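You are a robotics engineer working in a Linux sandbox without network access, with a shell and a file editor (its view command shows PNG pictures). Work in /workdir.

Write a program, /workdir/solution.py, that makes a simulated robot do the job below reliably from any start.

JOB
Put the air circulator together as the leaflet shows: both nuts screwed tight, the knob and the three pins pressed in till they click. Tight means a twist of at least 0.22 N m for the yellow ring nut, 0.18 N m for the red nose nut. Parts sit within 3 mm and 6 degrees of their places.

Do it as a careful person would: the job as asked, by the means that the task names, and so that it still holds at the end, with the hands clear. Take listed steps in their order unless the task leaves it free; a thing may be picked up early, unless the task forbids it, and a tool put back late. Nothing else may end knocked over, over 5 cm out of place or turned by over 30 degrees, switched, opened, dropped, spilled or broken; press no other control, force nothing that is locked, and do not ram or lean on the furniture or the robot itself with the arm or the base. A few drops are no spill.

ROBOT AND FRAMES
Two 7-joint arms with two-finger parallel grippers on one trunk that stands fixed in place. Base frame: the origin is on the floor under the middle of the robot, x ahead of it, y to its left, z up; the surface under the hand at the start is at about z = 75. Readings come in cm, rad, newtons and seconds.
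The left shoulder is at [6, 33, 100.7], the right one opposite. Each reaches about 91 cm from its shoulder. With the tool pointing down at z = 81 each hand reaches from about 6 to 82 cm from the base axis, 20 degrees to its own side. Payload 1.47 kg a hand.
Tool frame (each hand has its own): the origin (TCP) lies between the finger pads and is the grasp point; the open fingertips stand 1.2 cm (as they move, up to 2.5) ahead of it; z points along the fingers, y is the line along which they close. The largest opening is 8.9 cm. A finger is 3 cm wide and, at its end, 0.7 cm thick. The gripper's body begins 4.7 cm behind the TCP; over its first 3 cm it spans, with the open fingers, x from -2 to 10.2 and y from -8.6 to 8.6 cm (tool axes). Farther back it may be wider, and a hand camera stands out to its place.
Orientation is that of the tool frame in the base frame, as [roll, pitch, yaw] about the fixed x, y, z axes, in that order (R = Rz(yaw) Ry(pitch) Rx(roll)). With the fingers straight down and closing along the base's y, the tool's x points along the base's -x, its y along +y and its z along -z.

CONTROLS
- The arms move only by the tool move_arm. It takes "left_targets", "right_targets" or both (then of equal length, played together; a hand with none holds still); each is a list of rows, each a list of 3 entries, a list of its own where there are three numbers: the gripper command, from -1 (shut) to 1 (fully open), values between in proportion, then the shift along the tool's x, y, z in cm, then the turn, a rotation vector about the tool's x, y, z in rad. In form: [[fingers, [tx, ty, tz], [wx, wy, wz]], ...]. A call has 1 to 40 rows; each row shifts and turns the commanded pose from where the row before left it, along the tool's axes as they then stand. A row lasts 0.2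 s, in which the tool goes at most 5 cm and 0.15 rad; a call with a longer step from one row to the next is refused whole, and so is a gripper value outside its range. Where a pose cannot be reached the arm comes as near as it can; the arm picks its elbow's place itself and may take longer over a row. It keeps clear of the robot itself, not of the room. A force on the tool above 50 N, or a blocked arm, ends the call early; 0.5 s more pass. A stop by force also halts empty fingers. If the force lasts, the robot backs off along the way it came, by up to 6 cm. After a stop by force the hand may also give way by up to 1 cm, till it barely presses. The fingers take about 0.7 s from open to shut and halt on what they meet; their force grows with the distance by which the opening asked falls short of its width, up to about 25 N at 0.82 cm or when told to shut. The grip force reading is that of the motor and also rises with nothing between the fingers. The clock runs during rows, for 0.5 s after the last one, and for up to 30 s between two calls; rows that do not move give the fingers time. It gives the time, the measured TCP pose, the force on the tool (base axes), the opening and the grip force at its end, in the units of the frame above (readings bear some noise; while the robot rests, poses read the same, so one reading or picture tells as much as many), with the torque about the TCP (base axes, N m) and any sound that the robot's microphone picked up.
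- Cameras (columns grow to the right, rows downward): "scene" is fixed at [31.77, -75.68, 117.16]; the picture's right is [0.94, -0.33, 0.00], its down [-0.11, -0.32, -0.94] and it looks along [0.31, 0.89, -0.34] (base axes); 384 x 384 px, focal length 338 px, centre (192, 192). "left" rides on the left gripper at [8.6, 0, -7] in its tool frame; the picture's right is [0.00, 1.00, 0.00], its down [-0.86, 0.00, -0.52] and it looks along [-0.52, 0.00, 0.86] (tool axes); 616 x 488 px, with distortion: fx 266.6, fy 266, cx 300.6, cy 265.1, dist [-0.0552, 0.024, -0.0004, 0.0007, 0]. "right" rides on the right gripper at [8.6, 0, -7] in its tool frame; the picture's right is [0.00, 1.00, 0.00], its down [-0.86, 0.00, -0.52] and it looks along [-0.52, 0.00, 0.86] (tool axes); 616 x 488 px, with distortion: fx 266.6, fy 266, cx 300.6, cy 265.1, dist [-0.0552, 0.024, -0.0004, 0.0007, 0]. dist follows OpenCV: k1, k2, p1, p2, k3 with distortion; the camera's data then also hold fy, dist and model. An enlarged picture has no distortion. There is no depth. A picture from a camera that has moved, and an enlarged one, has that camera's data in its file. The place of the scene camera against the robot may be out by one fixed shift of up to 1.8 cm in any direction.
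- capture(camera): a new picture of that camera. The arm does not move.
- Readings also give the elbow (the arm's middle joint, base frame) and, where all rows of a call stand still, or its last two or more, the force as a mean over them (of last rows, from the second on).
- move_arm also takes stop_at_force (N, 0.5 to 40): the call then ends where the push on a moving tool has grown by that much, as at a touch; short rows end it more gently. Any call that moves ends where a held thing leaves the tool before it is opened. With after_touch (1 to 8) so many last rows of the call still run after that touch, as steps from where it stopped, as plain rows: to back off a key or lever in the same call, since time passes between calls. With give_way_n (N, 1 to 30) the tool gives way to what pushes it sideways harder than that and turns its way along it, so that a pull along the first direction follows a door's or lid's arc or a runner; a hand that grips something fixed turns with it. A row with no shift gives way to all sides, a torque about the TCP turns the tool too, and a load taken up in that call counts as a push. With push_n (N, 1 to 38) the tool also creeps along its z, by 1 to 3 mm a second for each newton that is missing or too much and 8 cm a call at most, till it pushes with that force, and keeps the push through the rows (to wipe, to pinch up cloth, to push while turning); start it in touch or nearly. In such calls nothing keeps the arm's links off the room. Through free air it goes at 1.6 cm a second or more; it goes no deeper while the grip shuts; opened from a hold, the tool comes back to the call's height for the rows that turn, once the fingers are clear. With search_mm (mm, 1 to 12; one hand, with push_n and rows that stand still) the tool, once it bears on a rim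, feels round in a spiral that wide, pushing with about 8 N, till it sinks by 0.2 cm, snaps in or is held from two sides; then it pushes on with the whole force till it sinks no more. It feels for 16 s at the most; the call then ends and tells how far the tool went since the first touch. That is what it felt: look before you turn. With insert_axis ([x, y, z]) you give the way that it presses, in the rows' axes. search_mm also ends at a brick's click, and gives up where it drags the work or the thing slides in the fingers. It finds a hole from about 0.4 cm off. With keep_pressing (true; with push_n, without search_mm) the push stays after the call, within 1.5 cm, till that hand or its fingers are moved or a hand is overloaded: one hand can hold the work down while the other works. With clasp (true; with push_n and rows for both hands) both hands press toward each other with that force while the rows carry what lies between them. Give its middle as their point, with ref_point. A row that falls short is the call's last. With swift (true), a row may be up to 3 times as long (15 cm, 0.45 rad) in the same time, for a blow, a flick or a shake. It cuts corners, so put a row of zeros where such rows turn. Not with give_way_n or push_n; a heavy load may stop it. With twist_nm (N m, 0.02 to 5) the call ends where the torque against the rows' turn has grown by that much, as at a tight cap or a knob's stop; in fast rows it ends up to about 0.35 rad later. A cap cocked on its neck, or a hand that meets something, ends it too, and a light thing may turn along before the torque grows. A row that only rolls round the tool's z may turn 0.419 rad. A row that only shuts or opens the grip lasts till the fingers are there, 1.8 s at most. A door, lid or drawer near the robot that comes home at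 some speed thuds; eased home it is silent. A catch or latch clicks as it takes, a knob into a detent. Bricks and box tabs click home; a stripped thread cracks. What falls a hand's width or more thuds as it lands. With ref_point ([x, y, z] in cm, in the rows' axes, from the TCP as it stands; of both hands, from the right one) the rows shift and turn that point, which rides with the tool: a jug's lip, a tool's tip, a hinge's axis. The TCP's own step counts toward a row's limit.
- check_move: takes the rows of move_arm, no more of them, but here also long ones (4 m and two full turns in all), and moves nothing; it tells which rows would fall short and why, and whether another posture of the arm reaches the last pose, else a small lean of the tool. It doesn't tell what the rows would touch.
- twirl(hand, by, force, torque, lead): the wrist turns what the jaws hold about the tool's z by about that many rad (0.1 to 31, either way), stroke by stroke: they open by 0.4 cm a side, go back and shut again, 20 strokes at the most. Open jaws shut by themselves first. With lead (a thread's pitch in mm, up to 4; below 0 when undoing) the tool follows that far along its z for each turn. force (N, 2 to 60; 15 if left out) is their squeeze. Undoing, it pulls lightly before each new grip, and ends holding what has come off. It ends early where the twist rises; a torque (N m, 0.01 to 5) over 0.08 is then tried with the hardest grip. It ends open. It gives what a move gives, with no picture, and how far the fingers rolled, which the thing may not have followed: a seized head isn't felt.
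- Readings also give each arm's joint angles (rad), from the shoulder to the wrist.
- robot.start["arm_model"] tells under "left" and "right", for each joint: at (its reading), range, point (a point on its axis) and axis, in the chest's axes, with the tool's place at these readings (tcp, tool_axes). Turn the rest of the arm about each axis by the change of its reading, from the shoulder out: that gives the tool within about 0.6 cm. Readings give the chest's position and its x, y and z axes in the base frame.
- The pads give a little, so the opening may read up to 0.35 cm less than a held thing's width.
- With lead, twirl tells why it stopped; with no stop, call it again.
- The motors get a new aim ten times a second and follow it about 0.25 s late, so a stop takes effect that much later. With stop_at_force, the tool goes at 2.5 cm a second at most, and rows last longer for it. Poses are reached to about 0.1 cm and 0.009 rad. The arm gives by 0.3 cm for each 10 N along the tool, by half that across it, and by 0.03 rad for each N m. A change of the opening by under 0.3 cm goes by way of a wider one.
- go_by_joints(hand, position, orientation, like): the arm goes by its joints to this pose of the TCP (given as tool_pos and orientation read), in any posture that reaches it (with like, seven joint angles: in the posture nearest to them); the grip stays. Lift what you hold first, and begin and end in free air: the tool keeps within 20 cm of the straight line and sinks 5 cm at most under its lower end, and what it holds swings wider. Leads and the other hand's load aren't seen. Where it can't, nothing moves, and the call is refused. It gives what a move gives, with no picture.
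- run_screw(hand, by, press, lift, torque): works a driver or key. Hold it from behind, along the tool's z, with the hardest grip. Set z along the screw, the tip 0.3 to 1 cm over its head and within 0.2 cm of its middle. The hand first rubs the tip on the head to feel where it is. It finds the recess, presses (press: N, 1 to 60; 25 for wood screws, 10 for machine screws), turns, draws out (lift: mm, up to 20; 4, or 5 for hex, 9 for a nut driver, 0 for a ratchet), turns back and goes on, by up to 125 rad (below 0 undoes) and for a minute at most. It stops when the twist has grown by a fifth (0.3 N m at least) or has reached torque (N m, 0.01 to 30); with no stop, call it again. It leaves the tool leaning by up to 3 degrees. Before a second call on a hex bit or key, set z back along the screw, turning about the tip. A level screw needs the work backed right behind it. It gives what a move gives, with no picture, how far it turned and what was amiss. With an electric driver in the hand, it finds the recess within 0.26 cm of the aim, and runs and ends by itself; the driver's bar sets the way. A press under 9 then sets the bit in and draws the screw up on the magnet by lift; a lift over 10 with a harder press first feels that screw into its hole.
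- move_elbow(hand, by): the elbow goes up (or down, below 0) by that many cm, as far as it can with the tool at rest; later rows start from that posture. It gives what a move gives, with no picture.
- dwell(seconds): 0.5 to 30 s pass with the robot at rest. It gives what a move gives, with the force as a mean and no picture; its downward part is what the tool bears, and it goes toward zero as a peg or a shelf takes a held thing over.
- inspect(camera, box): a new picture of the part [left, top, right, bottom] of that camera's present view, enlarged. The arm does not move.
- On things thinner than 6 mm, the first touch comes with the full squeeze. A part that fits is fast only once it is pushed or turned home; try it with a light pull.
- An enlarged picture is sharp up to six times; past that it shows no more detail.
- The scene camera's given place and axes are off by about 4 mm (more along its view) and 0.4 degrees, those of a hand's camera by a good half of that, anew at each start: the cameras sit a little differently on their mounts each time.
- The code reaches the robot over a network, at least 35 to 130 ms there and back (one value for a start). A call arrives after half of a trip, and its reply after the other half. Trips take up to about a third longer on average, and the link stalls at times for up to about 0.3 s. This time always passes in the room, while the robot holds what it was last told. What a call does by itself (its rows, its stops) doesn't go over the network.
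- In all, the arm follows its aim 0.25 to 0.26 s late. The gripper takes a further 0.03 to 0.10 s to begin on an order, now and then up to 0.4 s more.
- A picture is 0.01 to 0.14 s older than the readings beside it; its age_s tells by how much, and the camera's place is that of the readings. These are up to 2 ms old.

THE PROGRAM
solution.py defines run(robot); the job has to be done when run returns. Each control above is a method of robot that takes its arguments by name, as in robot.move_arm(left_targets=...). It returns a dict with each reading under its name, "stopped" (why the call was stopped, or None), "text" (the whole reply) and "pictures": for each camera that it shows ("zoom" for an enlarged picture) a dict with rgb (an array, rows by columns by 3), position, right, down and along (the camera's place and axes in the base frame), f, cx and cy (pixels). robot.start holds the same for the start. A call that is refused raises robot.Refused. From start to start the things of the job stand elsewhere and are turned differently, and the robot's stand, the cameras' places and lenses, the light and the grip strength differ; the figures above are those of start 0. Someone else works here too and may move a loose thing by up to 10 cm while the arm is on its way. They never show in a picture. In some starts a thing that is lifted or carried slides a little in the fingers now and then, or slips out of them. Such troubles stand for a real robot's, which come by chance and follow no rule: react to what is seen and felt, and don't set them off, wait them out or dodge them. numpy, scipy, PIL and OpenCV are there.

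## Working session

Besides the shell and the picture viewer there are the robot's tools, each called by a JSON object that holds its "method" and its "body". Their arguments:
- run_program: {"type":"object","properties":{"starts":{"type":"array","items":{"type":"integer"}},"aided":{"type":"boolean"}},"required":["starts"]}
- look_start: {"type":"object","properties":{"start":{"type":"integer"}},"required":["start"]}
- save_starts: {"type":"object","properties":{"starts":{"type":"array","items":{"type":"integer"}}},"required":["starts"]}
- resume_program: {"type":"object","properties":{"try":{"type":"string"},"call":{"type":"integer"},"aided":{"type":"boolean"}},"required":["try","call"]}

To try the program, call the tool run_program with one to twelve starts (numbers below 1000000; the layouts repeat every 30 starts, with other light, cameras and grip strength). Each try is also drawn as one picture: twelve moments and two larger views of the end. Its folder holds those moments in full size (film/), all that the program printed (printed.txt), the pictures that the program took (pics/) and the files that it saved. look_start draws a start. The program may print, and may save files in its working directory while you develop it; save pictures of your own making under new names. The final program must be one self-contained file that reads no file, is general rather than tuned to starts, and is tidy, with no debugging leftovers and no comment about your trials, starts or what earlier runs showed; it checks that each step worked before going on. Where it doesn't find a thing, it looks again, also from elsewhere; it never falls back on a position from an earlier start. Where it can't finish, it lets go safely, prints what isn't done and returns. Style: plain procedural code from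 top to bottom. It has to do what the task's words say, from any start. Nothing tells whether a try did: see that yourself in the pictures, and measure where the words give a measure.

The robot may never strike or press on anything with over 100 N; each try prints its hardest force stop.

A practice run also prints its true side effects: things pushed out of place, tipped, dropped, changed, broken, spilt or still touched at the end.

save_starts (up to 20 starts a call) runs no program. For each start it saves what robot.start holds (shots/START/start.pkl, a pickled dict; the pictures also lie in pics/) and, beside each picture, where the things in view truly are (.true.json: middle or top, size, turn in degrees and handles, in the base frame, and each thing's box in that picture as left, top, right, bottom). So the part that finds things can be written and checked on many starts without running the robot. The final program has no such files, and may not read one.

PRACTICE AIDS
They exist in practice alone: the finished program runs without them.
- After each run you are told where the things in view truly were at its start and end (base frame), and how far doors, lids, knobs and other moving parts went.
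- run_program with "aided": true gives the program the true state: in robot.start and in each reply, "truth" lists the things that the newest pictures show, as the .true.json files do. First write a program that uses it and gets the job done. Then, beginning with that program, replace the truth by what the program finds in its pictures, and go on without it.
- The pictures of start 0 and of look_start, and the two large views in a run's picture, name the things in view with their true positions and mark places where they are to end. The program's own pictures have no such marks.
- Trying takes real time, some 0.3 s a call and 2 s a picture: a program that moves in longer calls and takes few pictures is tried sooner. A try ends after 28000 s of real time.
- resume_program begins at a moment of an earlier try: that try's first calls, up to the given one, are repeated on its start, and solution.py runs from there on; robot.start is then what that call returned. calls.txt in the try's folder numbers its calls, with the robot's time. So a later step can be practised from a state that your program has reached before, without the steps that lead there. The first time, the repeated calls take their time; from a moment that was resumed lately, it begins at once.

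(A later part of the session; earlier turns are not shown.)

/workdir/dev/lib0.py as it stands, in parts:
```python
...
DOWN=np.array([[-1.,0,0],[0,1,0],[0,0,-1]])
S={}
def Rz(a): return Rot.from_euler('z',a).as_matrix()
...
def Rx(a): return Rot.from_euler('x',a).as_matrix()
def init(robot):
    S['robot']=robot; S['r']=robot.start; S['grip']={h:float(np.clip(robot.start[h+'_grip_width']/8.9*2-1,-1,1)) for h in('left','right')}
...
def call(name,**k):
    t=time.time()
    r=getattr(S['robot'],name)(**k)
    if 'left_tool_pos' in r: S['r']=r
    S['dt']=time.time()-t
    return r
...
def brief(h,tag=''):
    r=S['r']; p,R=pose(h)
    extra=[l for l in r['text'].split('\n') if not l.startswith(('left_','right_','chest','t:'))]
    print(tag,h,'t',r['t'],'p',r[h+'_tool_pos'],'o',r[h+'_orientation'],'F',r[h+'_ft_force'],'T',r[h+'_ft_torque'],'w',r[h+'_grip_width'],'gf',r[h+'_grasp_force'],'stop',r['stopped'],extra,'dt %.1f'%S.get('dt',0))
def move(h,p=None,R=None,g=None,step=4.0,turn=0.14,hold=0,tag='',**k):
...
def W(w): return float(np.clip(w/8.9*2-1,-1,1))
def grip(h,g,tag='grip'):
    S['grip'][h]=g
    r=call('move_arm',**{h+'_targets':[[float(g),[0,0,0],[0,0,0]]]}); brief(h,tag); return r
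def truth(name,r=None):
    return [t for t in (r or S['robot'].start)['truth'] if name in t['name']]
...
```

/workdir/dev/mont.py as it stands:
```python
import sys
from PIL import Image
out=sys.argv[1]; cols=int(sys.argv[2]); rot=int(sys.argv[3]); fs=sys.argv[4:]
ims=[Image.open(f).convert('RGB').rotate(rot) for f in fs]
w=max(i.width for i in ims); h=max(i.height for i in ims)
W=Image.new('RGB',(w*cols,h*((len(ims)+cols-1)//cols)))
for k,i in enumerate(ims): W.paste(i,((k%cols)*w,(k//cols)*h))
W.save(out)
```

{"method": "run_program", "body": {"starts": [0]}}

```text
start 0: the program ran to its end; ended at 21 s after 32 calls; force stops 0; side effects: none; picture: runs/004_start0/film.png
truly, at the start (base frame, cm): air circulator base middle [64.6, 11.0, 83.6], turned -90.0 degrees; white rear guard middle [72.3, 34.2, 78.2], turned -88.0 degrees; blue impeller middle [50.9, 34.2, 77.4], turned -71.0 degrees; black front guard middle [72.5, -19.0, 78.6], turned -90.0 degrees; grey speed knob middle [58.2, -13.4, 76.8], turned -72.0 degrees; yellow ring nut middle [47.8, 49.5, 76.6], turned -73.0 degrees; red nose nut middle [50.1, -18.0, 76.9], turned -70.0 degrees; orange push pin middle [48.8, -4.8, 77.2], turned 164.0 degrees; orange push pin middle [59.2, -30.7, 77.2], turned -127.0 degrees; orange push pin middle [57.5, -21.7, 77.2], turned -142.0 degrees; green work board middle [64.0, 11.0, 76.0], turned -90.0 degrees
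truly, at the end (base frame, cm): air circulator base middle [64.6, 11.0, 83.6], turned -90.0 degrees; white rear guard middle [72.3, 34.2, 78.2], turned -88.0 degrees; blue impeller middle [50.9, 34.2, 77.4], turned -71.0 degrees; black front guard middle [72.5, -19.0, 78.6], turned -90.0 degrees; grey speed knob middle [58.2, -13.4, 76.8], turned -72.0 degrees; yellow ring nut middle [47.8, 49.5, 76.6], turned -73.0 degrees; red nose nut middle [50.1, -18.0, 76.9], turned -70.0 degrees; orange push pin middle [48.8, -4.8, 77.2], turned 164.0 degrees; orange push pin middle [59.2, -30.7, 77.2], turned -127.0 degrees; orange push pin middle [57.5, -21.7, 77.2], turned -142.0 degrees; green work board middle [64.0, 11.0, 76.0], turned -90.0 degrees
truly, parts that move: base tier door frame turns from 0 (shut) to 90 (open) degrees: 90 at the start, 90 to 90 on the way, 90 at the end; base tier right door turns from 0 (shut) to 150 (open) degrees: 0 at the start, 0 to 0 on the way, 0 at the end; base tier left door turns from 0 (shut) to 150 (open) degrees: 0 at the start, 0 to 0 on the way, 0 at the end; base tier left side panel turns from 0 (shut) to 90 (open) degrees: 90 at the start, 90 to 90 on the way, 90 at the end
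 right t 2.0 p [68.32, -11.69, 107.72] o [-3.138, 0.494, -3.14] F [0.6, -0.7, -0.2] T [0.01, 0.02, 0.0] w 8.84 gf 0.1 stop None ["right joints allow a turn about the tool's z of: [6.283, -0.175]"] dt 3.1
 right t 4.6 p [65.81, -19.24, 90.22] o [3.138, 0.005, 3.138] F [0.0, 0.3, -0.7] T [0.02, 0.0, 0.0] w 8.84 gf 0.1 stop None ["right joints allow a turn about the tool's z of: [6.283, 0.0]"] dt 2.3
 right t 6.5 p [54.94, -18.03, 84.96] o [-3.138, 0.002, -3.136] F [-0.1, 1.4, -0.1] T [0.01, 0.0, 0.01] w 8.84 gf 0.1 stop None ["right joints allow a turn about the tool's z of: [6.283, -0.175]"] dt 2.0
 right t 8.7 p [44.91, -25.03, 100.05] o [3.138, 0.004, 3.14] F [-0.1, 0.9, -0.3] T [-0.01, 0.0, 0.0] w 8.84 gf 0.2 stop None ["right joints allow a turn about the tool's z of: [6.109, -1.047]"] dt 1.8
 left t 11.8 p [72.04, 34.16, 92.23] o [-3.14, 0.147, -3.142] F [0.1, -0.5, -0.4] T [0.03, -0.01, 0.02] w 8.88 gf 0.1 stop None ["left joints allow a turn about the tool's z of: [0.0, -6.283]"] dt 4.0
 left t 14.0 p [54.88, 37.96, 89.8] o [3.134, 0.009, -3.14] F [-0.8, 0.2, 0.2] T [-0.01, -0.02, 0.02] w 8.88 gf 0.0 stop None ["left joints allow a turn about the tool's z of: [0.524, -6.283]"] dt 1.8
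 left t 15.5 p [54.26, 44.9, 89.89] o [-3.131, 0.0, 3.136] F [-0.3, -0.8, 0.1] T [0.08, -0.02, -0.02] w 8.88 gf 0.1 stop None ["left joints allow a turn about the tool's z of: [0.349, -6.283]"] dt 1.1
 left t 18.1 p [45.28, 11.06, 97.01] o [3.134, -0.002, -3.138] F [-0.4, -0.3, -0.1] T [-0.03, 0.0, -0.01] w 8.88 gf 0.0 stop None ["left joints allow a turn about the tool's z of: [1.222, -5.585]"] dt 2.9
 left t 20.0 p [51.74, 10.86, 90.07] o [-3.142, 0.7, -3.141] F [-0.8, 0.0, 0.2] T [0.02, -0.01, 0.02] w 8.88 gf 0.2 stop None ["left joints allow a turn about the tool's z of: [1.571, -4.538]"] dt 2.7
```

```bash
cd /workdir; Z=($(ls runs/004_start0/pics/*zoom.png)); echo ${Z[@]}; python3 dev/mont.py pics/m.png 3 180 ${Z[@]:0:5} ${Z[5]};  python3 dev/mont.py pics/m2.png 3 0 ${Z[@]:6:12}
```

```text
runs/004_start0/pics/002_zoom.png runs/004_start0/pics/003_zoom.png runs/004_start0/pics/004_zoom.png runs/004_start0/pics/005_zoom.png runs/004_start0/pics/006_zoom.png runs/004_start0/pics/009_zoom.png runs/004_start0/pics/013_zoom.png runs/004_start0/pics/014_zoom.png runs/004_start0/pics/015_zoom.png runs/004_start0/pics/020_zoom.png runs/004_start0/pics/021_zoom.png runs/004_start0/pics/024_zoom.png runs/004_start0/pics/025_zoom.png runs/004_start0/pics/027_zoom.png runs/004_start0/pics/032_zoom.png runs/004_start0/pics/033_zoom.png runs/004_start0/pics/034_zoom.png runs/004_start0/pics/035_zoom.png
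```

View /workdir/pics/m.png

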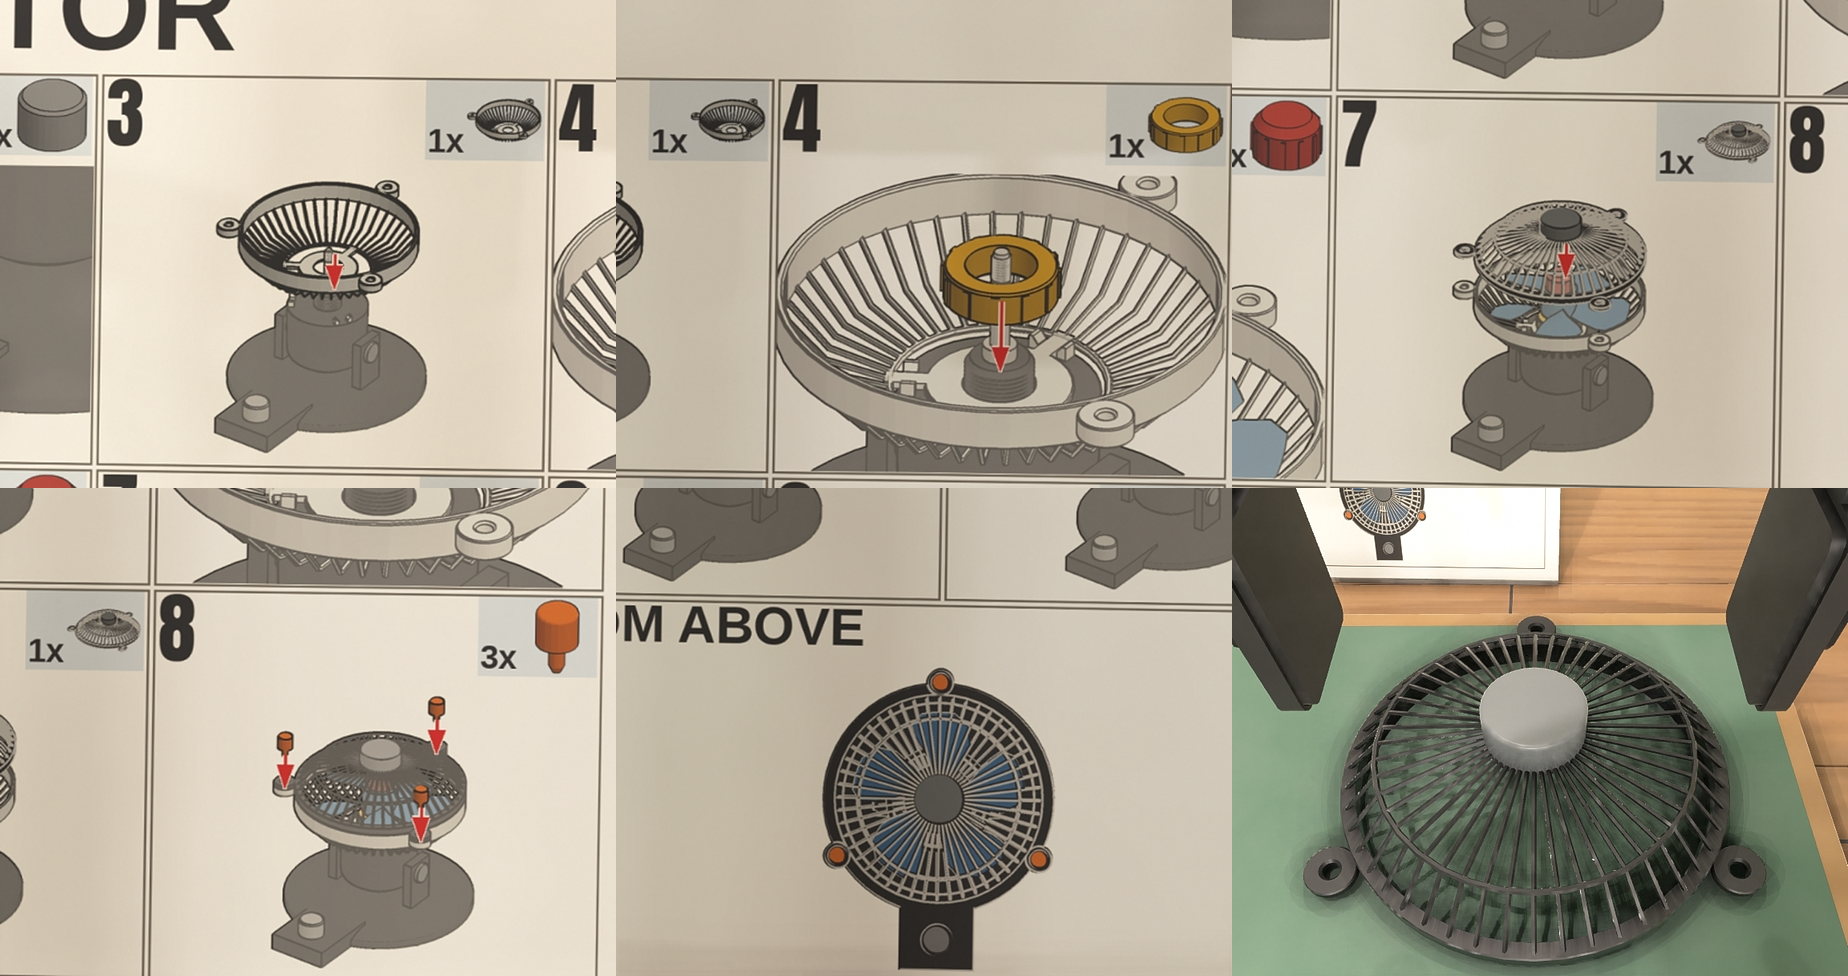

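View /workdir/pics/m2.png

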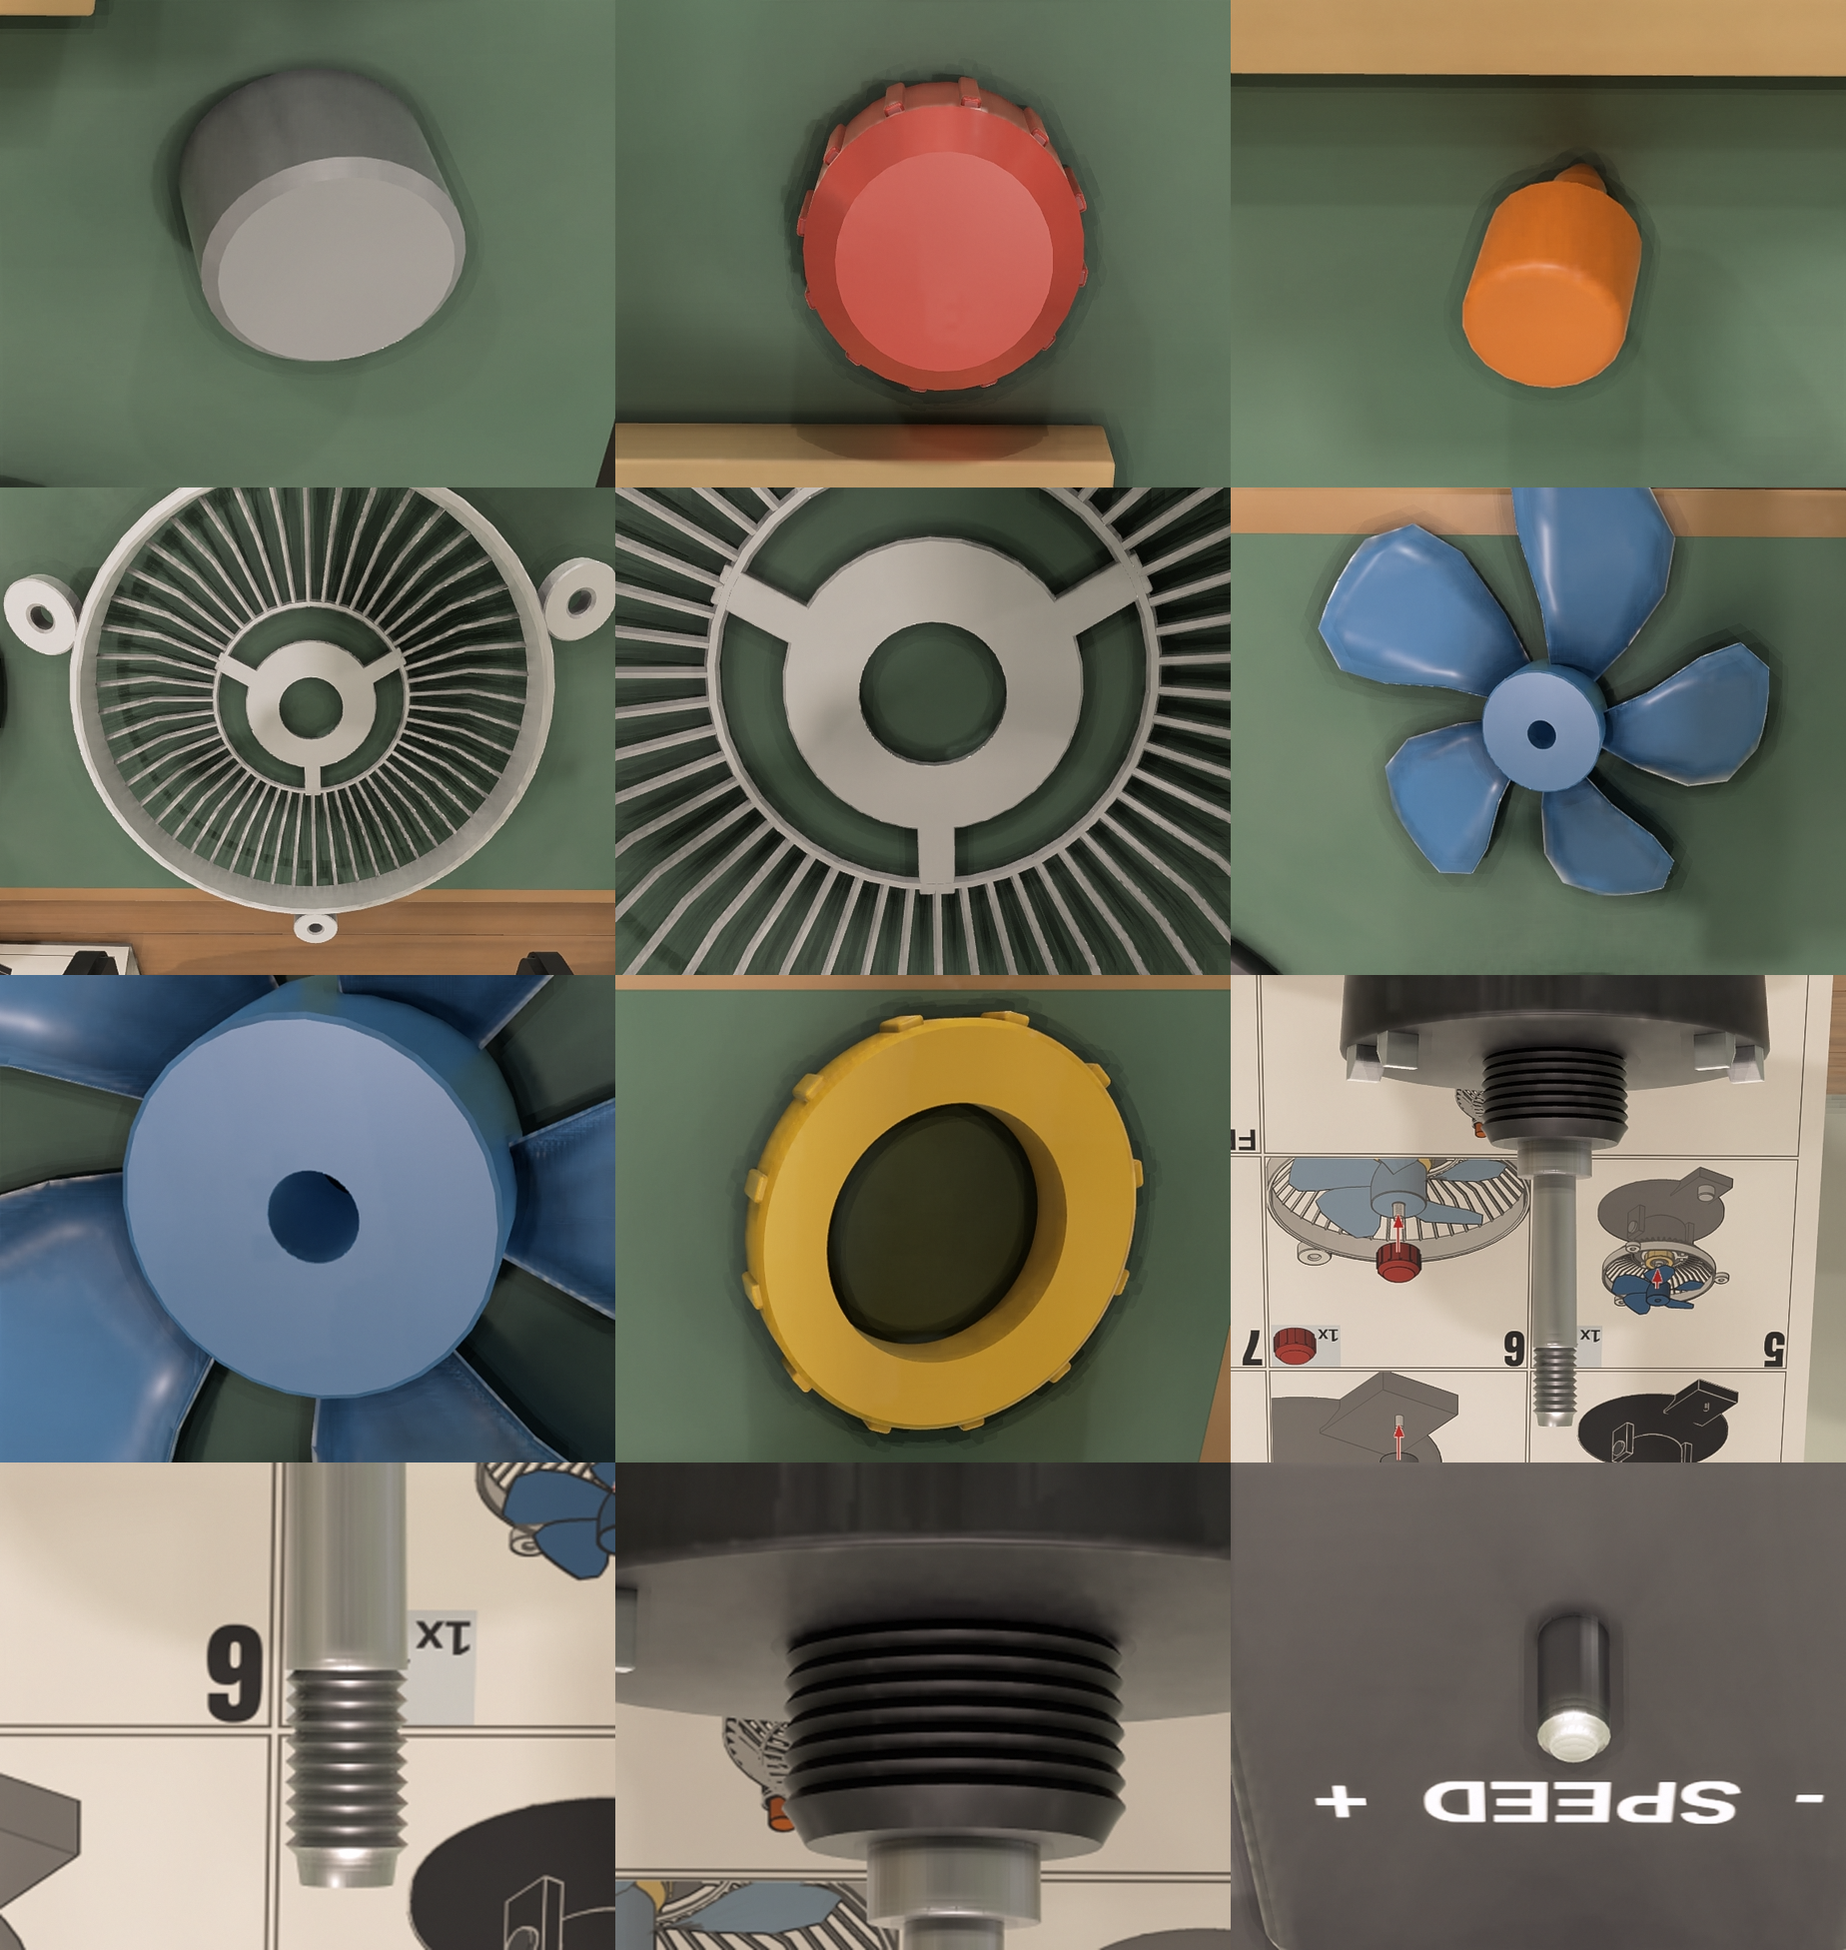

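```bash
cd /workdir; cat > dev/meas.py <<'EOF'
import json,numpy as np,cv2
def load(f):
    p=json.load(open(f.replace('.png','.json')))
    for k in('position','right','down','along'): p[k]=np.array(p[k],float)
    p['rgb']=cv2.imread(f)[:,:,::-1].copy(); return p
def ray(p,u,v):
    x=(u-p['cx'])/p['f']; y=(v-p['cy'])/p.get('fy',p['f'])
    if 'dist' in p:
        K=np.array([[p['f'],0,p['cx']],[0,p['fy'],p['cy']],[0,0,1]])
        x,y=cv2.undistortPoints(np.array([[[u,v]]],float),K,np.array(p['dist'],float))[0,0]
    return p['along']+x*p['right']+y*p['down']
def onplane(p,u,v,ax,val):
    d=ray(p,u,v); return p['position']+d*(val-p['position'][ax])/d[ax]
EOF
python3 - <<'EOF'
import sys; sys.path.insert(0,'dev')
from meas import *
np.set_printoptions(precision=2,suppress=True)
p=load('runs/004_start0/pics/032_zoom.png'); print({k:v for k,v in p.items() if k!='rgb'})
def q(n,u,v,x=67): print(n,onplane(p,u-1232,v-976,0,x))
q('tip L',1541,1426);q('tip R',1573,1426);q('thr end L',1535,1348);q('thr end R',1579,1348)
q('collar top L',1520,1172);q('collar top R',1593,1172);q('boss top L',1493,1141);q('boss top R',1622,1141);q('boss thr L',1485,1125);q('boss thr R',1630,1125)
q('boss base',1486,1058);q('motor L',1342,1050);q('motor R',1772,1050)
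p=load('runs/004_start0/pics/033_zoom.png')
for v in (1682,1702,1722,1742,1763,1783,1804,1825,1845,1858,1887): print(onplane(p,288,v-1464,0,67))
p=load('runs/004_start0/pics/034_zoom.png')
for v in (1657,1681,1705,1730,1755,1780,1810,1845): print(onplane(p,788-616,v-1464,0,67))
p=load('runs/004_start0/pics/035_zoom.png')
for u,v in ((1539,1640),(1539,1738),(1612,1738),(1553,1748),(1598,1748)): print(onplane(p,u-1232,v-1464,0,55))
p=load('runs/003_start0/pics/013_zoom.png')
for u,v in ((944,737),(688,530),(1203,530)): print('stem',onplane(p,u-616,v-488,2,78.9),onplane(p,u-616,v-488,2,77.9))
p=load('runs/003_start0/pics/016_zoom.png')
for u,v in ((1419,608),(1387,666),(1683,610),(1715,667),(1513,872),(1586,872),(1553,893),(1363,710),(1738,710),(1550,533)): print('lug',onplane(p,u-1232,v-488,2,85.0),onplane(p,u-1232,v-488,2,91.4))
p=load('runs/004_start0/pics/021_zoom.png')
for u,v in ((861,693),(1007,693),(934,623),(934,765),(785,690),(1083,690),(708,680),(1160,680),(920,860),(956,860),(938,895)): print('rg',onplane(p,u-616,v-488,2,76.2))
p=load('runs/004_start0/pics/020_zoom.png')
for u,v in ((38,618),(580,600),(316,929),(70,690),(80,690),(547,690),(555,690),(5,605),(316,944)): print('rg top',onplane(p,u,v-488,2,80.5))
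p=load('runs/004_start0/pics/025_zoom.png')
for u,v in ((128,1190),(498,1215),(268,1215),(360,1220)): print('imp',onplane(p,u,v-976,2,78.9))
p=load('runs/004_start0/pics/009_zoom.png')
for u,v in ((1330,871),(1740,870),(1536,627),(1480,700),(1588,700)): print('fg',onplane(p,616-(u-1232),488-(v-488),2,76.3),onplane(p,616-(u-1232),488-(v-488),2,81.4))
EOF
```

```text
{'position': array([40.61, 10.85, 89.93]), 'right': array([0., 1., 0.]), 'down': array([ 0.32, -0.  ,  0.95]), 'along': array([ 0.95, -0.  , -0.32]), 'f': 1373.2, 'cx': 306.1, 'cy': -118.5, 'age_s': 0.026}
tip L [67.   10.88 91.57]
tip R [67.   11.45 91.57]
thr end L [67.   10.78 90.26]
thr end R [67.   11.57 90.26]
collar top L [67.   10.49 87.14]
collar top R [67.   11.87 87.14]
boss top L [67.    9.98 86.56]
boss top R [67.   12.43 86.56]
boss thr L [67.    9.82 86.26]
boss thr R [67.   12.59 86.26]
boss base [67.    9.83 84.98]
motor L [67.    7.03 84.82]
motor R [67.   15.37 84.82]
[67.   10.78 90.33]
[67.   10.78 90.46]
[67.   10.78 90.58]
[67.   10.78 90.7 ]
[67.   10.78 90.83]
[67.   10.78 90.95]
[67.   10.78 91.08]
[67.   10.78 91.21]
[67.   10.78 91.33]
[67.   10.78 91.41]
[67.   10.78 91.58]
[67.    9.8  85.07]
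[67.    9.81 85.27]
[67.    9.81 85.47]
[67.    9.81 85.68]
[67.    9.81 85.88]
[67.    9.82 86.08]
[67.    9.82 86.33]
[67.    9.82 86.61]
[55.   10.93 77.75]
[55.   10.93 78.75]
[55.   11.54 78.75]
[55.   11.05 78.86]
[55.   11.42 78.86]
stem [54.88 11.22 78.9 ] [55.18 11.24 77.9 ]
stem [52.37  8.16 78.9 ] [52.59  8.07 77.9 ]
stem [52.38 14.28 78.9 ] [52.6  14.41 77.9 ]
lug [64.67  8.39 85.  ] [62.31  9.13 91.4 ]
lug [65.99  7.66 85.  ] [63.25  8.61 91.4 ]
lug [64.71 14.   85.  ] [62.33 13.14 91.4 ]
lug [66.01 14.74 85.  ] [63.26 13.66 91.4 ]
lug [70.99 10.35 85.  ] [66.82 10.53 91.4 ]
lug [70.99 12.01 85.  ] [66.81 11.71 91.4 ]
lug [71.53 11.26 85.  ] [67.2  11.18 91.4 ]
lug [67.02  7.11 85.  ] [63.98  8.22 91.4 ]
lug [67.02 15.27 85.  ] [63.98 14.04 91.4 ]
lug [63.01 11.17 85.  ] [61.12 11.11 91.4 ]
rg [71.22 32.94 76.2 ]
rg [71.21 35.87 76.2 ]
rg [69.83 34.4  76.2 ]
rg [72.77 34.42 76.2 ]
rg [71.15 31.42 76.2 ]
rg [71.15 37.39 76.2 ]
rg [70.95 29.91 76.2 ]
rg [70.95 38.91 76.2 ]
rg [75.04 34.12 76.2 ]
rg [75.04 34.92 76.2 ]
rg [75.95 34.53 76.2 ]
rg top [66.43 25.34 80.5 ]
rg top [65.89 43.03 80.5 ]
rg top [81.51 34.69 80.5 ]
rg top [68.82 25.65 80.5 ]
rg top [68.82 26.01 80.5 ]
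rg top [68.81 42.89 80.5 ]
rg top [68.81 43.18 80.5 ]
rg top [66.05 24.41 80.5 ]
rg top [82.71 34.7  80.5 ]
imp [50.33 32.45 78.9 ]
imp [50.56 36.14 78.9 ]
imp [50.57 33.82 78.9 ]
imp [50.62 34.75 78.9 ]
fg [66.46 -9.97 76.3 ] [ 64.19 -12.24  81.4 ]
fg [ 66.43 -27.56  76.3 ] [ 64.17 -25.52  81.4 ]
fg [ 81.78 -18.74  76.3 ] [ 75.76 -18.86  81.4 ]
fg [ 76.18 -15.83  76.3 ] [ 71.53 -16.66  81.4 ]
fg [ 76.14 -21.5   76.3 ] [ 71.5  -20.94  81.4 ]
```

```bash
cd /workdir; cat > dev/t1.py <<'EOF'
def run(robot):
    init(robot)
    h='left'
    F=Rz(np.pi)@DOWN
    move(h,[50,18,100],Rz(np.pi/2)@DOWN,tag='a')
    call('dwell',seconds=1); brief(h,'dwell')
    move(h,[50,18,100],Rz(np.pi)@DOWN,tag='b')
    print(S['r']['left_joint angles'])
    call('dwell',seconds=1); brief(h,'dwell')
    for i in range(2):
        call('move_arm',left_targets=[[1,[0,0,0],[0,0,0]]]); brief(h,'zero')
    call('move_arm',left_targets=[[1,[0,0,2],[0,0,0]]]*5); brief(h,'z10')
    call('move_arm',left_targets=[[1,[0,0,-2],[0,0,0]]]*5); brief(h,'z-10')
    call('move_arm',left_targets=[[1,[2,0,0],[0,0,0]]]*5); brief(h,'x10')
    call('move_arm',left_targets=[[1,[-2,0,0],[0,0,0]]]*5); brief(h,'x-10')
    call('move_arm',left_targets=[[1,[0.1,0,0],[0,0,0]]]); brief(h,'x.1')
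    call('move_arm',left_targets=[[1,[0.1,0,0],[0,0,0]]]); brief(h,'x.1')
    call('move_arm',left_targets=[[1,[-0.05,0,0],[0,0,0]]]); brief(h,'x-.05')
    call('move_arm',left_targets=[[1,[0,0.1,0],[0,0,0]]]); brief(h,'y.1')
    call('move_arm',left_targets=[[1,[0,-0.1,0],[0,0,0]]]); brief(h,'y-.1')
    move(h,[48,11,82],F,tag='c')
    for w in (8.9,6,4.6,2.7,0):
        grip(h,W(w))
        call('capture',camera='left')
        move(h,[48,11,76],F,step=0.5,stop_at_force=3,tag='touch')
        call('dwell',seconds=0.5); brief(h,'dwell')
        call('move_arm',left_targets=[[W(w),[0,0,-2],[0,0,0]]]); brief(h,'up2')
    move(h,[55,18,83],F)
    move(h,[54,16.5,79],F)
    move(h,[54,13,79],F,step=0.3,stop_at_force=12,tag='push base')
    print(truth('base',call('capture',camera='scene')))
    move(h,[54,18,79],F)
    move(h,[50,10,100],F,g=W(4.6))
    move('right',[42,-12,100],Rx(0.9)@Rz(-np.pi/2)@DOWN)
    call('capture',camera='right')
    call('inspect',camera='scene',box=[90,50,240,200])
EOF
cat dev/lib0.py dev/t1.py > solution.py
```

```text
(no output)
```

{"method": "run_program", "body": {"starts": [0], "aided": true}}

```text
start 0: the program ran to its end; ended at 61 s after 50 calls; force stops 0; side effects: none; picture: runs/005_start0/film.png
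truly, at the start (base frame, cm): air circulator base middle [64.6, 11.0, 83.6], turned -90.0 degrees; white rear guard middle [72.3, 34.2, 78.2], turned -88.0 degrees; blue impeller middle [50.9, 34.2, 77.4], turned -71.0 degrees; black front guard middle [72.5, -19.0, 78.6], turned -90.0 degrees; grey speed knob middle [58.2, -13.4, 76.8], turned -72.0 degrees; yellow ring nut middle [47.8, 49.5, 76.6], turned -73.0 degrees; red nose nut middle [50.1, -18.0, 76.9], turned -70.0 degrees; orange push pin middle [48.8, -4.8, 77.2], turned 164.0 degrees; orange push pin middle [59.2, -30.7, 77.2], turned -127.0 degrees; orange push pin middle [57.5, -21.7, 77.2], turned -142.0 degrees; green work board middle [64.0, 11.0, 76.0], turned -90.0 degrees
truly, at the end (base frame, cm): air circulator base middle [64.6, 10.8, 83.6], turned -89.0 degrees; white rear guard middle [72.3, 34.2, 78.2], turned -88.0 degrees; blue impeller middle [50.9, 34.2, 77.4], turned -71.0 degrees; black front guard middle [72.5, -19.0, 78.6], turned -90.0 degrees; grey speed knob middle [58.2, -13.4, 76.8], turned -72.0 degrees; yellow ring nut middle [47.8, 49.5, 76.6], turned -73.0 degrees; red nose nut middle [50.1, -18.0, 76.9], turned -70.0 degrees; orange push pin middle [48.8, -4.8, 77.2], turned 164.0 degrees; orange push pin middle [59.2, -30.7, 77.2], turned -127.0 degrees; orange push pin middle [57.5, -21.7, 77.2], turned -142.0 degrees; green work board middle [64.0, 11.0, 76.0], turned -90.0 degrees
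truly, parts that move: base tier left door turns from 0 (shut) to 150 (open) degrees: 0 at the start, 0 to 0 on the way, 0 at the end; base tier door frame turns from 0 (shut) to 90 (open) degrees: 90 at the start, 90 to 90 on the way, 90 at the end
as far along as the tool got ["left joints allow a turn about the tool's z of: [4.189, -3.316]", "stopped in row 6 (left hand): the force on the tool changed by as much as was asked; the commanded pose now lies on the row's line, as far along as the tool got"] dt 4.3
dwell left t 48.7 p [47.93, 11.03, 78.35] o [3.14, 0.0, 0.001] F [0.7, 1.0, -0.9] T [0.02, 0.0, -0.02] w 0.0 gf 21.0 stop None [] dt 4.3
up2 left t 49.5 p [47.88, 11.08, 80.41] o [3.14, -0.002, 0.001] F [-0.2, 0.4, -0.4] T [0.0, 0.04, -0.01] w 0.0 gf 20.0 stop None ["left joints allow a turn about the tool's z of: [3.665, -3.316]"] dt 2.2
 left t 50.8 p [54.88, 18.04, 83.3] o [3.14, 0.0, -0.003] F [-0.2, -0.1, -0.2] T [0.08, -0.02, -0.02] w 0.0 gf 20.6 stop None ["left joints allow a turn about the tool's z of: [3.491, -3.491]"] dt 2.1
 left t 51.8 p [54.18, 16.38, 78.92] o [-3.141, 0.0, -0.002] F [-0.5, -1.3, -0.3] T [0.01, -0.01, 0.01] w 0.0 gf 20.5 stop None ["left joints allow a turn about the tool's z of: [4.014, -3.316]"] dt 2.1
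push base left t 54.0 p [54.13, 15.4, 78.66] o [-3.136, 0.0, 0.007] F [-0.7, -0.5, -0.5] T [0.01, 0.02, 0.01] w 0.0 gf 19.6 stop stopped in row 8 (left hand): the force on the tool changed by as much as was asked; the commanded pose now lies on the row's line, as far along as the tool got ["left joints allow a turn about the tool's z of: [4.014, -3.316]", "stopped in row 8 (left hand): the force on the tool changed by as much as was asked; the commanded pose now lies on the row's line, as far along as the tool got"] dt 5.0
[{'name': 'air circulator base', 'centre': [64.6, 10.8, 83.6], 'size': [20.0, 24.8, 15.5], 'yaw': -89.0, 'tilt': 0, 'foot_top_z': [75.9, 91.4]}, {'name': 'base tier left door', 'centre': [58.6, 58.7, 87.1], 'handles': [[67.9, 58.5, 87.1]], 'moves': 'turns', 'axis': [0.0, 0.0, -1.0], 'pivot': [48.2, 58.7, 79.0], 'now': 0.0, 'shut_open': [0.0, 150.0]}]
 left t 55.2 p [54.04, 18.1, 79.24] o [3.138, 0.004, -0.009] F [0.2, 0.1, 0.4] T [0.0, 0.02, 0.0] w 0.0 gf 20.9 stop None ["left joints allow a turn about the tool's z of: [4.014, -3.491]"] dt 1.6
 left t 57.0 p [49.66, 9.92, 99.58] o [-3.14, -0.007, 0.009] F [-0.8, -0.9, -0.6] T [0.0, 0.0, -0.04] w 4.61 gf 0.0 stop None ["left joints allow a turn about the tool's z of: [3.491, -2.618]"] dt 2.9
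 right t 60.3 p [42.13, -12.02, 100.05] o [-3.141, -0.902, 1.567] F [-0.3, 0.9, -0.6] T [0.01, -0.03, 0.0] w 8.84 gf 0.0 stop None ["right joints allow a turn about the tool's z of: [4.887, -2.618]"] dt 4.3
```

```bash
cd /workdir; sed -e 's/\["left joints allow[^]]*\]"//' runs/005_start0/printed.txt | cut -c1-170 | head -42; python3 dev/mont.py pics/m.png 3 0 $(ls runs/005_start0/pics/*.png | tail -8 | grep -v scene)
```

```text
a left t 3.0 p [50.04, 18.07, 100.08] o [3.138, 0.0, -1.565] F [0.8, -0.6, -0.2] T [-0.01, -0.01, 0.0] w 8.88 gf 0.0 stop None ] dt 3.8
dwell left t 4.7 p [50.0, 18.06, 100.11] o [3.14, -0.002, -1.569] F [-0.1, -0.2, -0.7] T [-0.02, 0.01, -0.02] w 8.88 gf 0.0 stop None [] dt 1.9
b left t 7.7 p [50.09, 18.1, 99.89] o [3.14, 0.0, -0.002] F [0.1, -0.3, 0.0] T [0.0, 0.02, 0.02] w 8.88 gf 0.1 stop None ] dt 4.2
[0.707, -0.037, -0.375, 1.988, -0.012, 1.187, 0.333]
dwell left t 9.5 p [50.1, 18.11, 99.9] o [3.138, 0.0, -0.005] F [0.2, 1.2, 0.7] T [0.04, 0.0, 0.04] w 8.88 gf 0.1 stop None [] dt 2.9
zero left t 10.3 p [50.1, 18.11, 99.9] o [3.138, 0.0, -0.005] F [1.6, -0.4, -0.1] T [0.02, 0.02, 0.01] w 8.88 gf 0.1 stop None ] dt 1.3
zero left t 11.2 p [50.1, 18.11, 99.9] o [3.138, 0.0, -0.005] F [-0.2, 0.1, -0.1] T [0.0, -0.01, 0.01] w 8.88 gf 0.0 stop None ] dt 1.3
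z10 left t 12.8 p [50.17, 18.23, 89.9] o [3.14, 0.0, -0.003] F [0.3, 0.2, -0.2] T [0.0, 0.03, 0.0] w 8.88 gf 0.1 stop None ] dt 2.4
z-10 left t 14.4 p [50.04, 18.06, 99.9] o [3.138, -0.001, -0.005] F [0.4, -0.8, 0.3] T [-0.05, -0.03, -0.02] w 8.88 gf 0.0 stop None ] dt 2.4
x10 left t 16.1 p [59.92, 18.09, 100.0] o [3.138, 0.0, -0.005] F [0.3, -0.1, 0.2] T [-0.02, 0.01, 0.0] w 8.88 gf 0.0 stop None ] dt 3.1
x-10 left t 17.7 p [50.01, 17.99, 99.87] o [3.14, -0.001, -0.005] F [-0.1, -0.5, -0.6] T [-0.03, 0.01, -0.03] w 8.88 gf 0.0 stop None ] dt 2.5
x.1 left t 18.5 p [50.21, 18.02, 99.95] o [3.14, 0.0, -0.003] F [0.4, -0.3, -0.8] T [-0.02, -0.02, 0.0] w 8.88 gf 0.0 stop None ] dt 1.4
x.1 left t 19.4 p [50.24, 18.11, 100.0] o [3.138, 0.0, -0.003] F [-0.5, -0.1, 0.2] T [0.0, -0.01, 0.01] w 8.88 gf 0.1 stop None ] dt 1.3
x-.05 left t 20.2 p [50.21, 18.0, 99.89] o [3.14, 0.0, -0.005] F [0.6, 0.1, -0.4] T [-0.02, 0.0, 0.0] w 8.88 gf 0.0 stop None ] dt 1.0
y.1 left t 21.0 p [50.21, 18.01, 99.89] o [3.138, 0.0, -0.005] F [0.2, -0.1, 0.1] T [0.01, 0.01, -0.01] w 8.88 gf 0.1 stop None ] dt 1.5
y-.1 left t 21.8 p [50.21, 18.01, 99.9] o [3.138, 0.0, -0.005] F [0.6, 0.4, -0.4] T [0.02, 0.01, 0.01] w 8.88 gf 0.1 stop None ] dt 1.0
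c left t 23.5 p [48.18, 11.05, 82.12] o [-3.133, -0.003, 0.005] F [-0.7, 0.7, 0.6] T [-0.04, 0.01, 0.0] w 8.88 gf 0.1 stop None ] dt 2.6
grip left t 24.3 p [48.17, 11.04, 82.14] o [-3.135, -0.005, 0.005] F [0.5, -0.4, -0.4] T [0.0, 0.02, -0.04] w 8.88 gf 0.1 stop None ] dt 1.6
touch left t 27.5 p [47.92, 11.04, 77.13] o [-3.142, 0.0, 0.003] F [-0.2, -0.1, 1.2] T [0.06, 0.02, 0.0] w 8.88 gf 0.0 stop stopped in row 12 (left hand): the force on th
dwell left t 28.6 p [47.91, 11.04, 77.13] o [-3.142, 0.0, 0.003] F [0.3, 1.1, 0.7] T [0.0, 0.0, 0.04] w 8.88 gf 0.2 stop None [] dt 4.6
up2 left t 29.5 p [48.01, 11.01, 79.13] o [3.14, -0.002, 0.003] F [0.5, 0.9, 0.4] T [-0.02, -0.01, -0.01] w 8.88 gf 0.0 stop None ] dt 2.1
grip left t 30.7 p [48.03, 11.02, 79.15] o [3.14, -0.002, -0.005] F [0.2, -0.5, 0.0] T [0.01, -0.01, -0.01] w 6.03 gf 0.1 stop None ] dt 1.6
touch left t 32.4 p [47.92, 11.03, 78.0] o [-3.142, 0.0, 0.003] F [-0.7, 0.5, 0.5] T [0.05, 0.03, 0.02] w 6.03 gf 0.0 stop stopped in row 4 (left hand): the force on the 
dwell left t 33.5 p [47.93, 11.04, 78.0] o [-3.142, 0.0, 0.003] F [0.2, 0.2, 0.8] T [0.02, 0.0, 0.02] w 6.03 gf 0.1 stop None [] dt 4.3
up2 left t 34.5 p [47.79, 11.18, 80.05] o [3.141, 0.003, 0.002] F [-0.9, 0.5, -0.5] T [-0.02, 0.01, 0.0] w 6.03 gf 0.1 stop None ] dt 2.9
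grip left t 35.5 p [47.75, 11.12, 79.99] o [3.141, 0.005, 0.002] F [0.2, 0.0, 0.9] T [-0.04, 0.01, 0.02] w 4.62 gf 0.0 stop None ] dt 1.3
touch left t 37.4 p [47.97, 11.02, 78.25] o [3.141, 0.005, 0.002] F [-0.3, 0.8, 0.7] T [0.0, 0.02, -0.02] w 4.62 gf 0.1 stop stopped in row 5 (left hand): the force on th
dwell left t 38.5 p [47.98, 11.01, 78.25] o [3.141, 0.005, 0.002] F [0.1, -0.3, 0.8] T [-0.04, -0.01, 0.01] w 4.62 gf 0.1 stop None [] dt 4.0
up2 left t 39.4 p [48.02, 11.02, 80.09] o [3.141, 0.003, 0.002] F [-0.9, 0.8, -0.1] T [0.01, 0.0, -0.02] w 4.62 gf 0.0 stop None ] dt 2.4
grip left t 40.6 p [48.04, 11.01, 80.11] o [3.141, 0.003, 0.002] F [-0.2, -0.3, -0.7] T [0.02, -0.02, 0.0] w 2.69 gf 0.1 stop None ] dt 2.1
touch left t 42.6 p [47.96, 10.98, 78.42] o [3.141, 0.003, 0.002] F [-0.3, -0.1, 0.5] T [-0.03, -0.02, 0.01] w 2.69 gf 0.0 stop stopped in row 6 (left hand): the force on
dwell left t 43.7 p [48.07, 11.04, 78.42] o [3.141, 0.003, 0.002] F [0.1, 0.7, 0.7] T [0.01, 0.01, 0.0] w 2.69 gf 0.2 stop None [] dt 3.0
up2 left t 44.5 p [47.95, 10.91, 80.42] o [3.14, 0.0, 0.001] F [-0.6, -0.4, 0.2] T [-0.03, 0.02, 0.01] w 2.69 gf 0.0 stop None ] dt 1.6
grip left t 45.6 p [47.96, 10.87, 80.45] o [3.14, 0.0, 0.001] F [0.1, -0.2, 0.3] T [0.02, -0.03, 0.05] w 0.0 gf 20.3 stop None ] dt 1.8
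touch left t 47.6 p [47.92, 11.03, 78.35] o [3.14, 0.0, 0.001] F [-0.4, 0.1, 0.7] T [-0.03, 0.02, 0.01] w 0.0 gf 19.2 stop stopped in row 6 (left hand): the force on the 
dwell left t 48.7 p [47.93, 11.03, 78.35] o [3.14, 0.0, 0.001] F [0.7, 1.0, -0.9] T [0.02, 0.0, -0.02] w 0.0 gf 21.0 stop None [] dt 4.3
up2 left t 49.5 p [47.88, 11.08, 80.41] o [3.14, -0.002, 0.001] F [-0.2, 0.4, -0.4] T [0.0, 0.04, -0.01] w 0.0 gf 20.0 stop None ] dt 2.2
 left t 50.8 p [54.88, 18.04, 83.3] o [3.14, 0.0, -0.003] F [-0.2, -0.1, -0.2] T [0.08, -0.02, -0.02] w 0.0 gf 20.6 stop None ] dt 2.1
 left t 51.8 p [54.18, 16.38, 78.92] o [-3.141, 0.0, -0.002] F [-0.5, -1.3, -0.3] T [0.01, -0.01, 0.01] w 0.0 gf 20.5 stop None ] dt 2.1
push base left t 54.0 p [54.13, 15.4, 78.66] o [-3.136, 0.0, 0.007] F [-0.7, -0.5, -0.5] T [0.01, 0.02, 0.01] w 0.0 gf 19.6 stop stopped in row 8 (left hand): the force o
[{'name': 'air circulator base', 'centre': [64.6, 10.8, 83.6], 'size': [20.0, 24.8, 15.5], 'yaw': -89.0, 'tilt': 0, 'foot_top_z': [75.9, 91.4]}, {'name': 'base tier left 
 left t 55.2 p [54.04, 18.1, 79.24] o [3.138, 0.004, -0.009] F [0.2, 0.1, 0.4] T [0.0, 0.02, 0.0] w 0.0 gf 20.9 stop None ] dt 1.6
```

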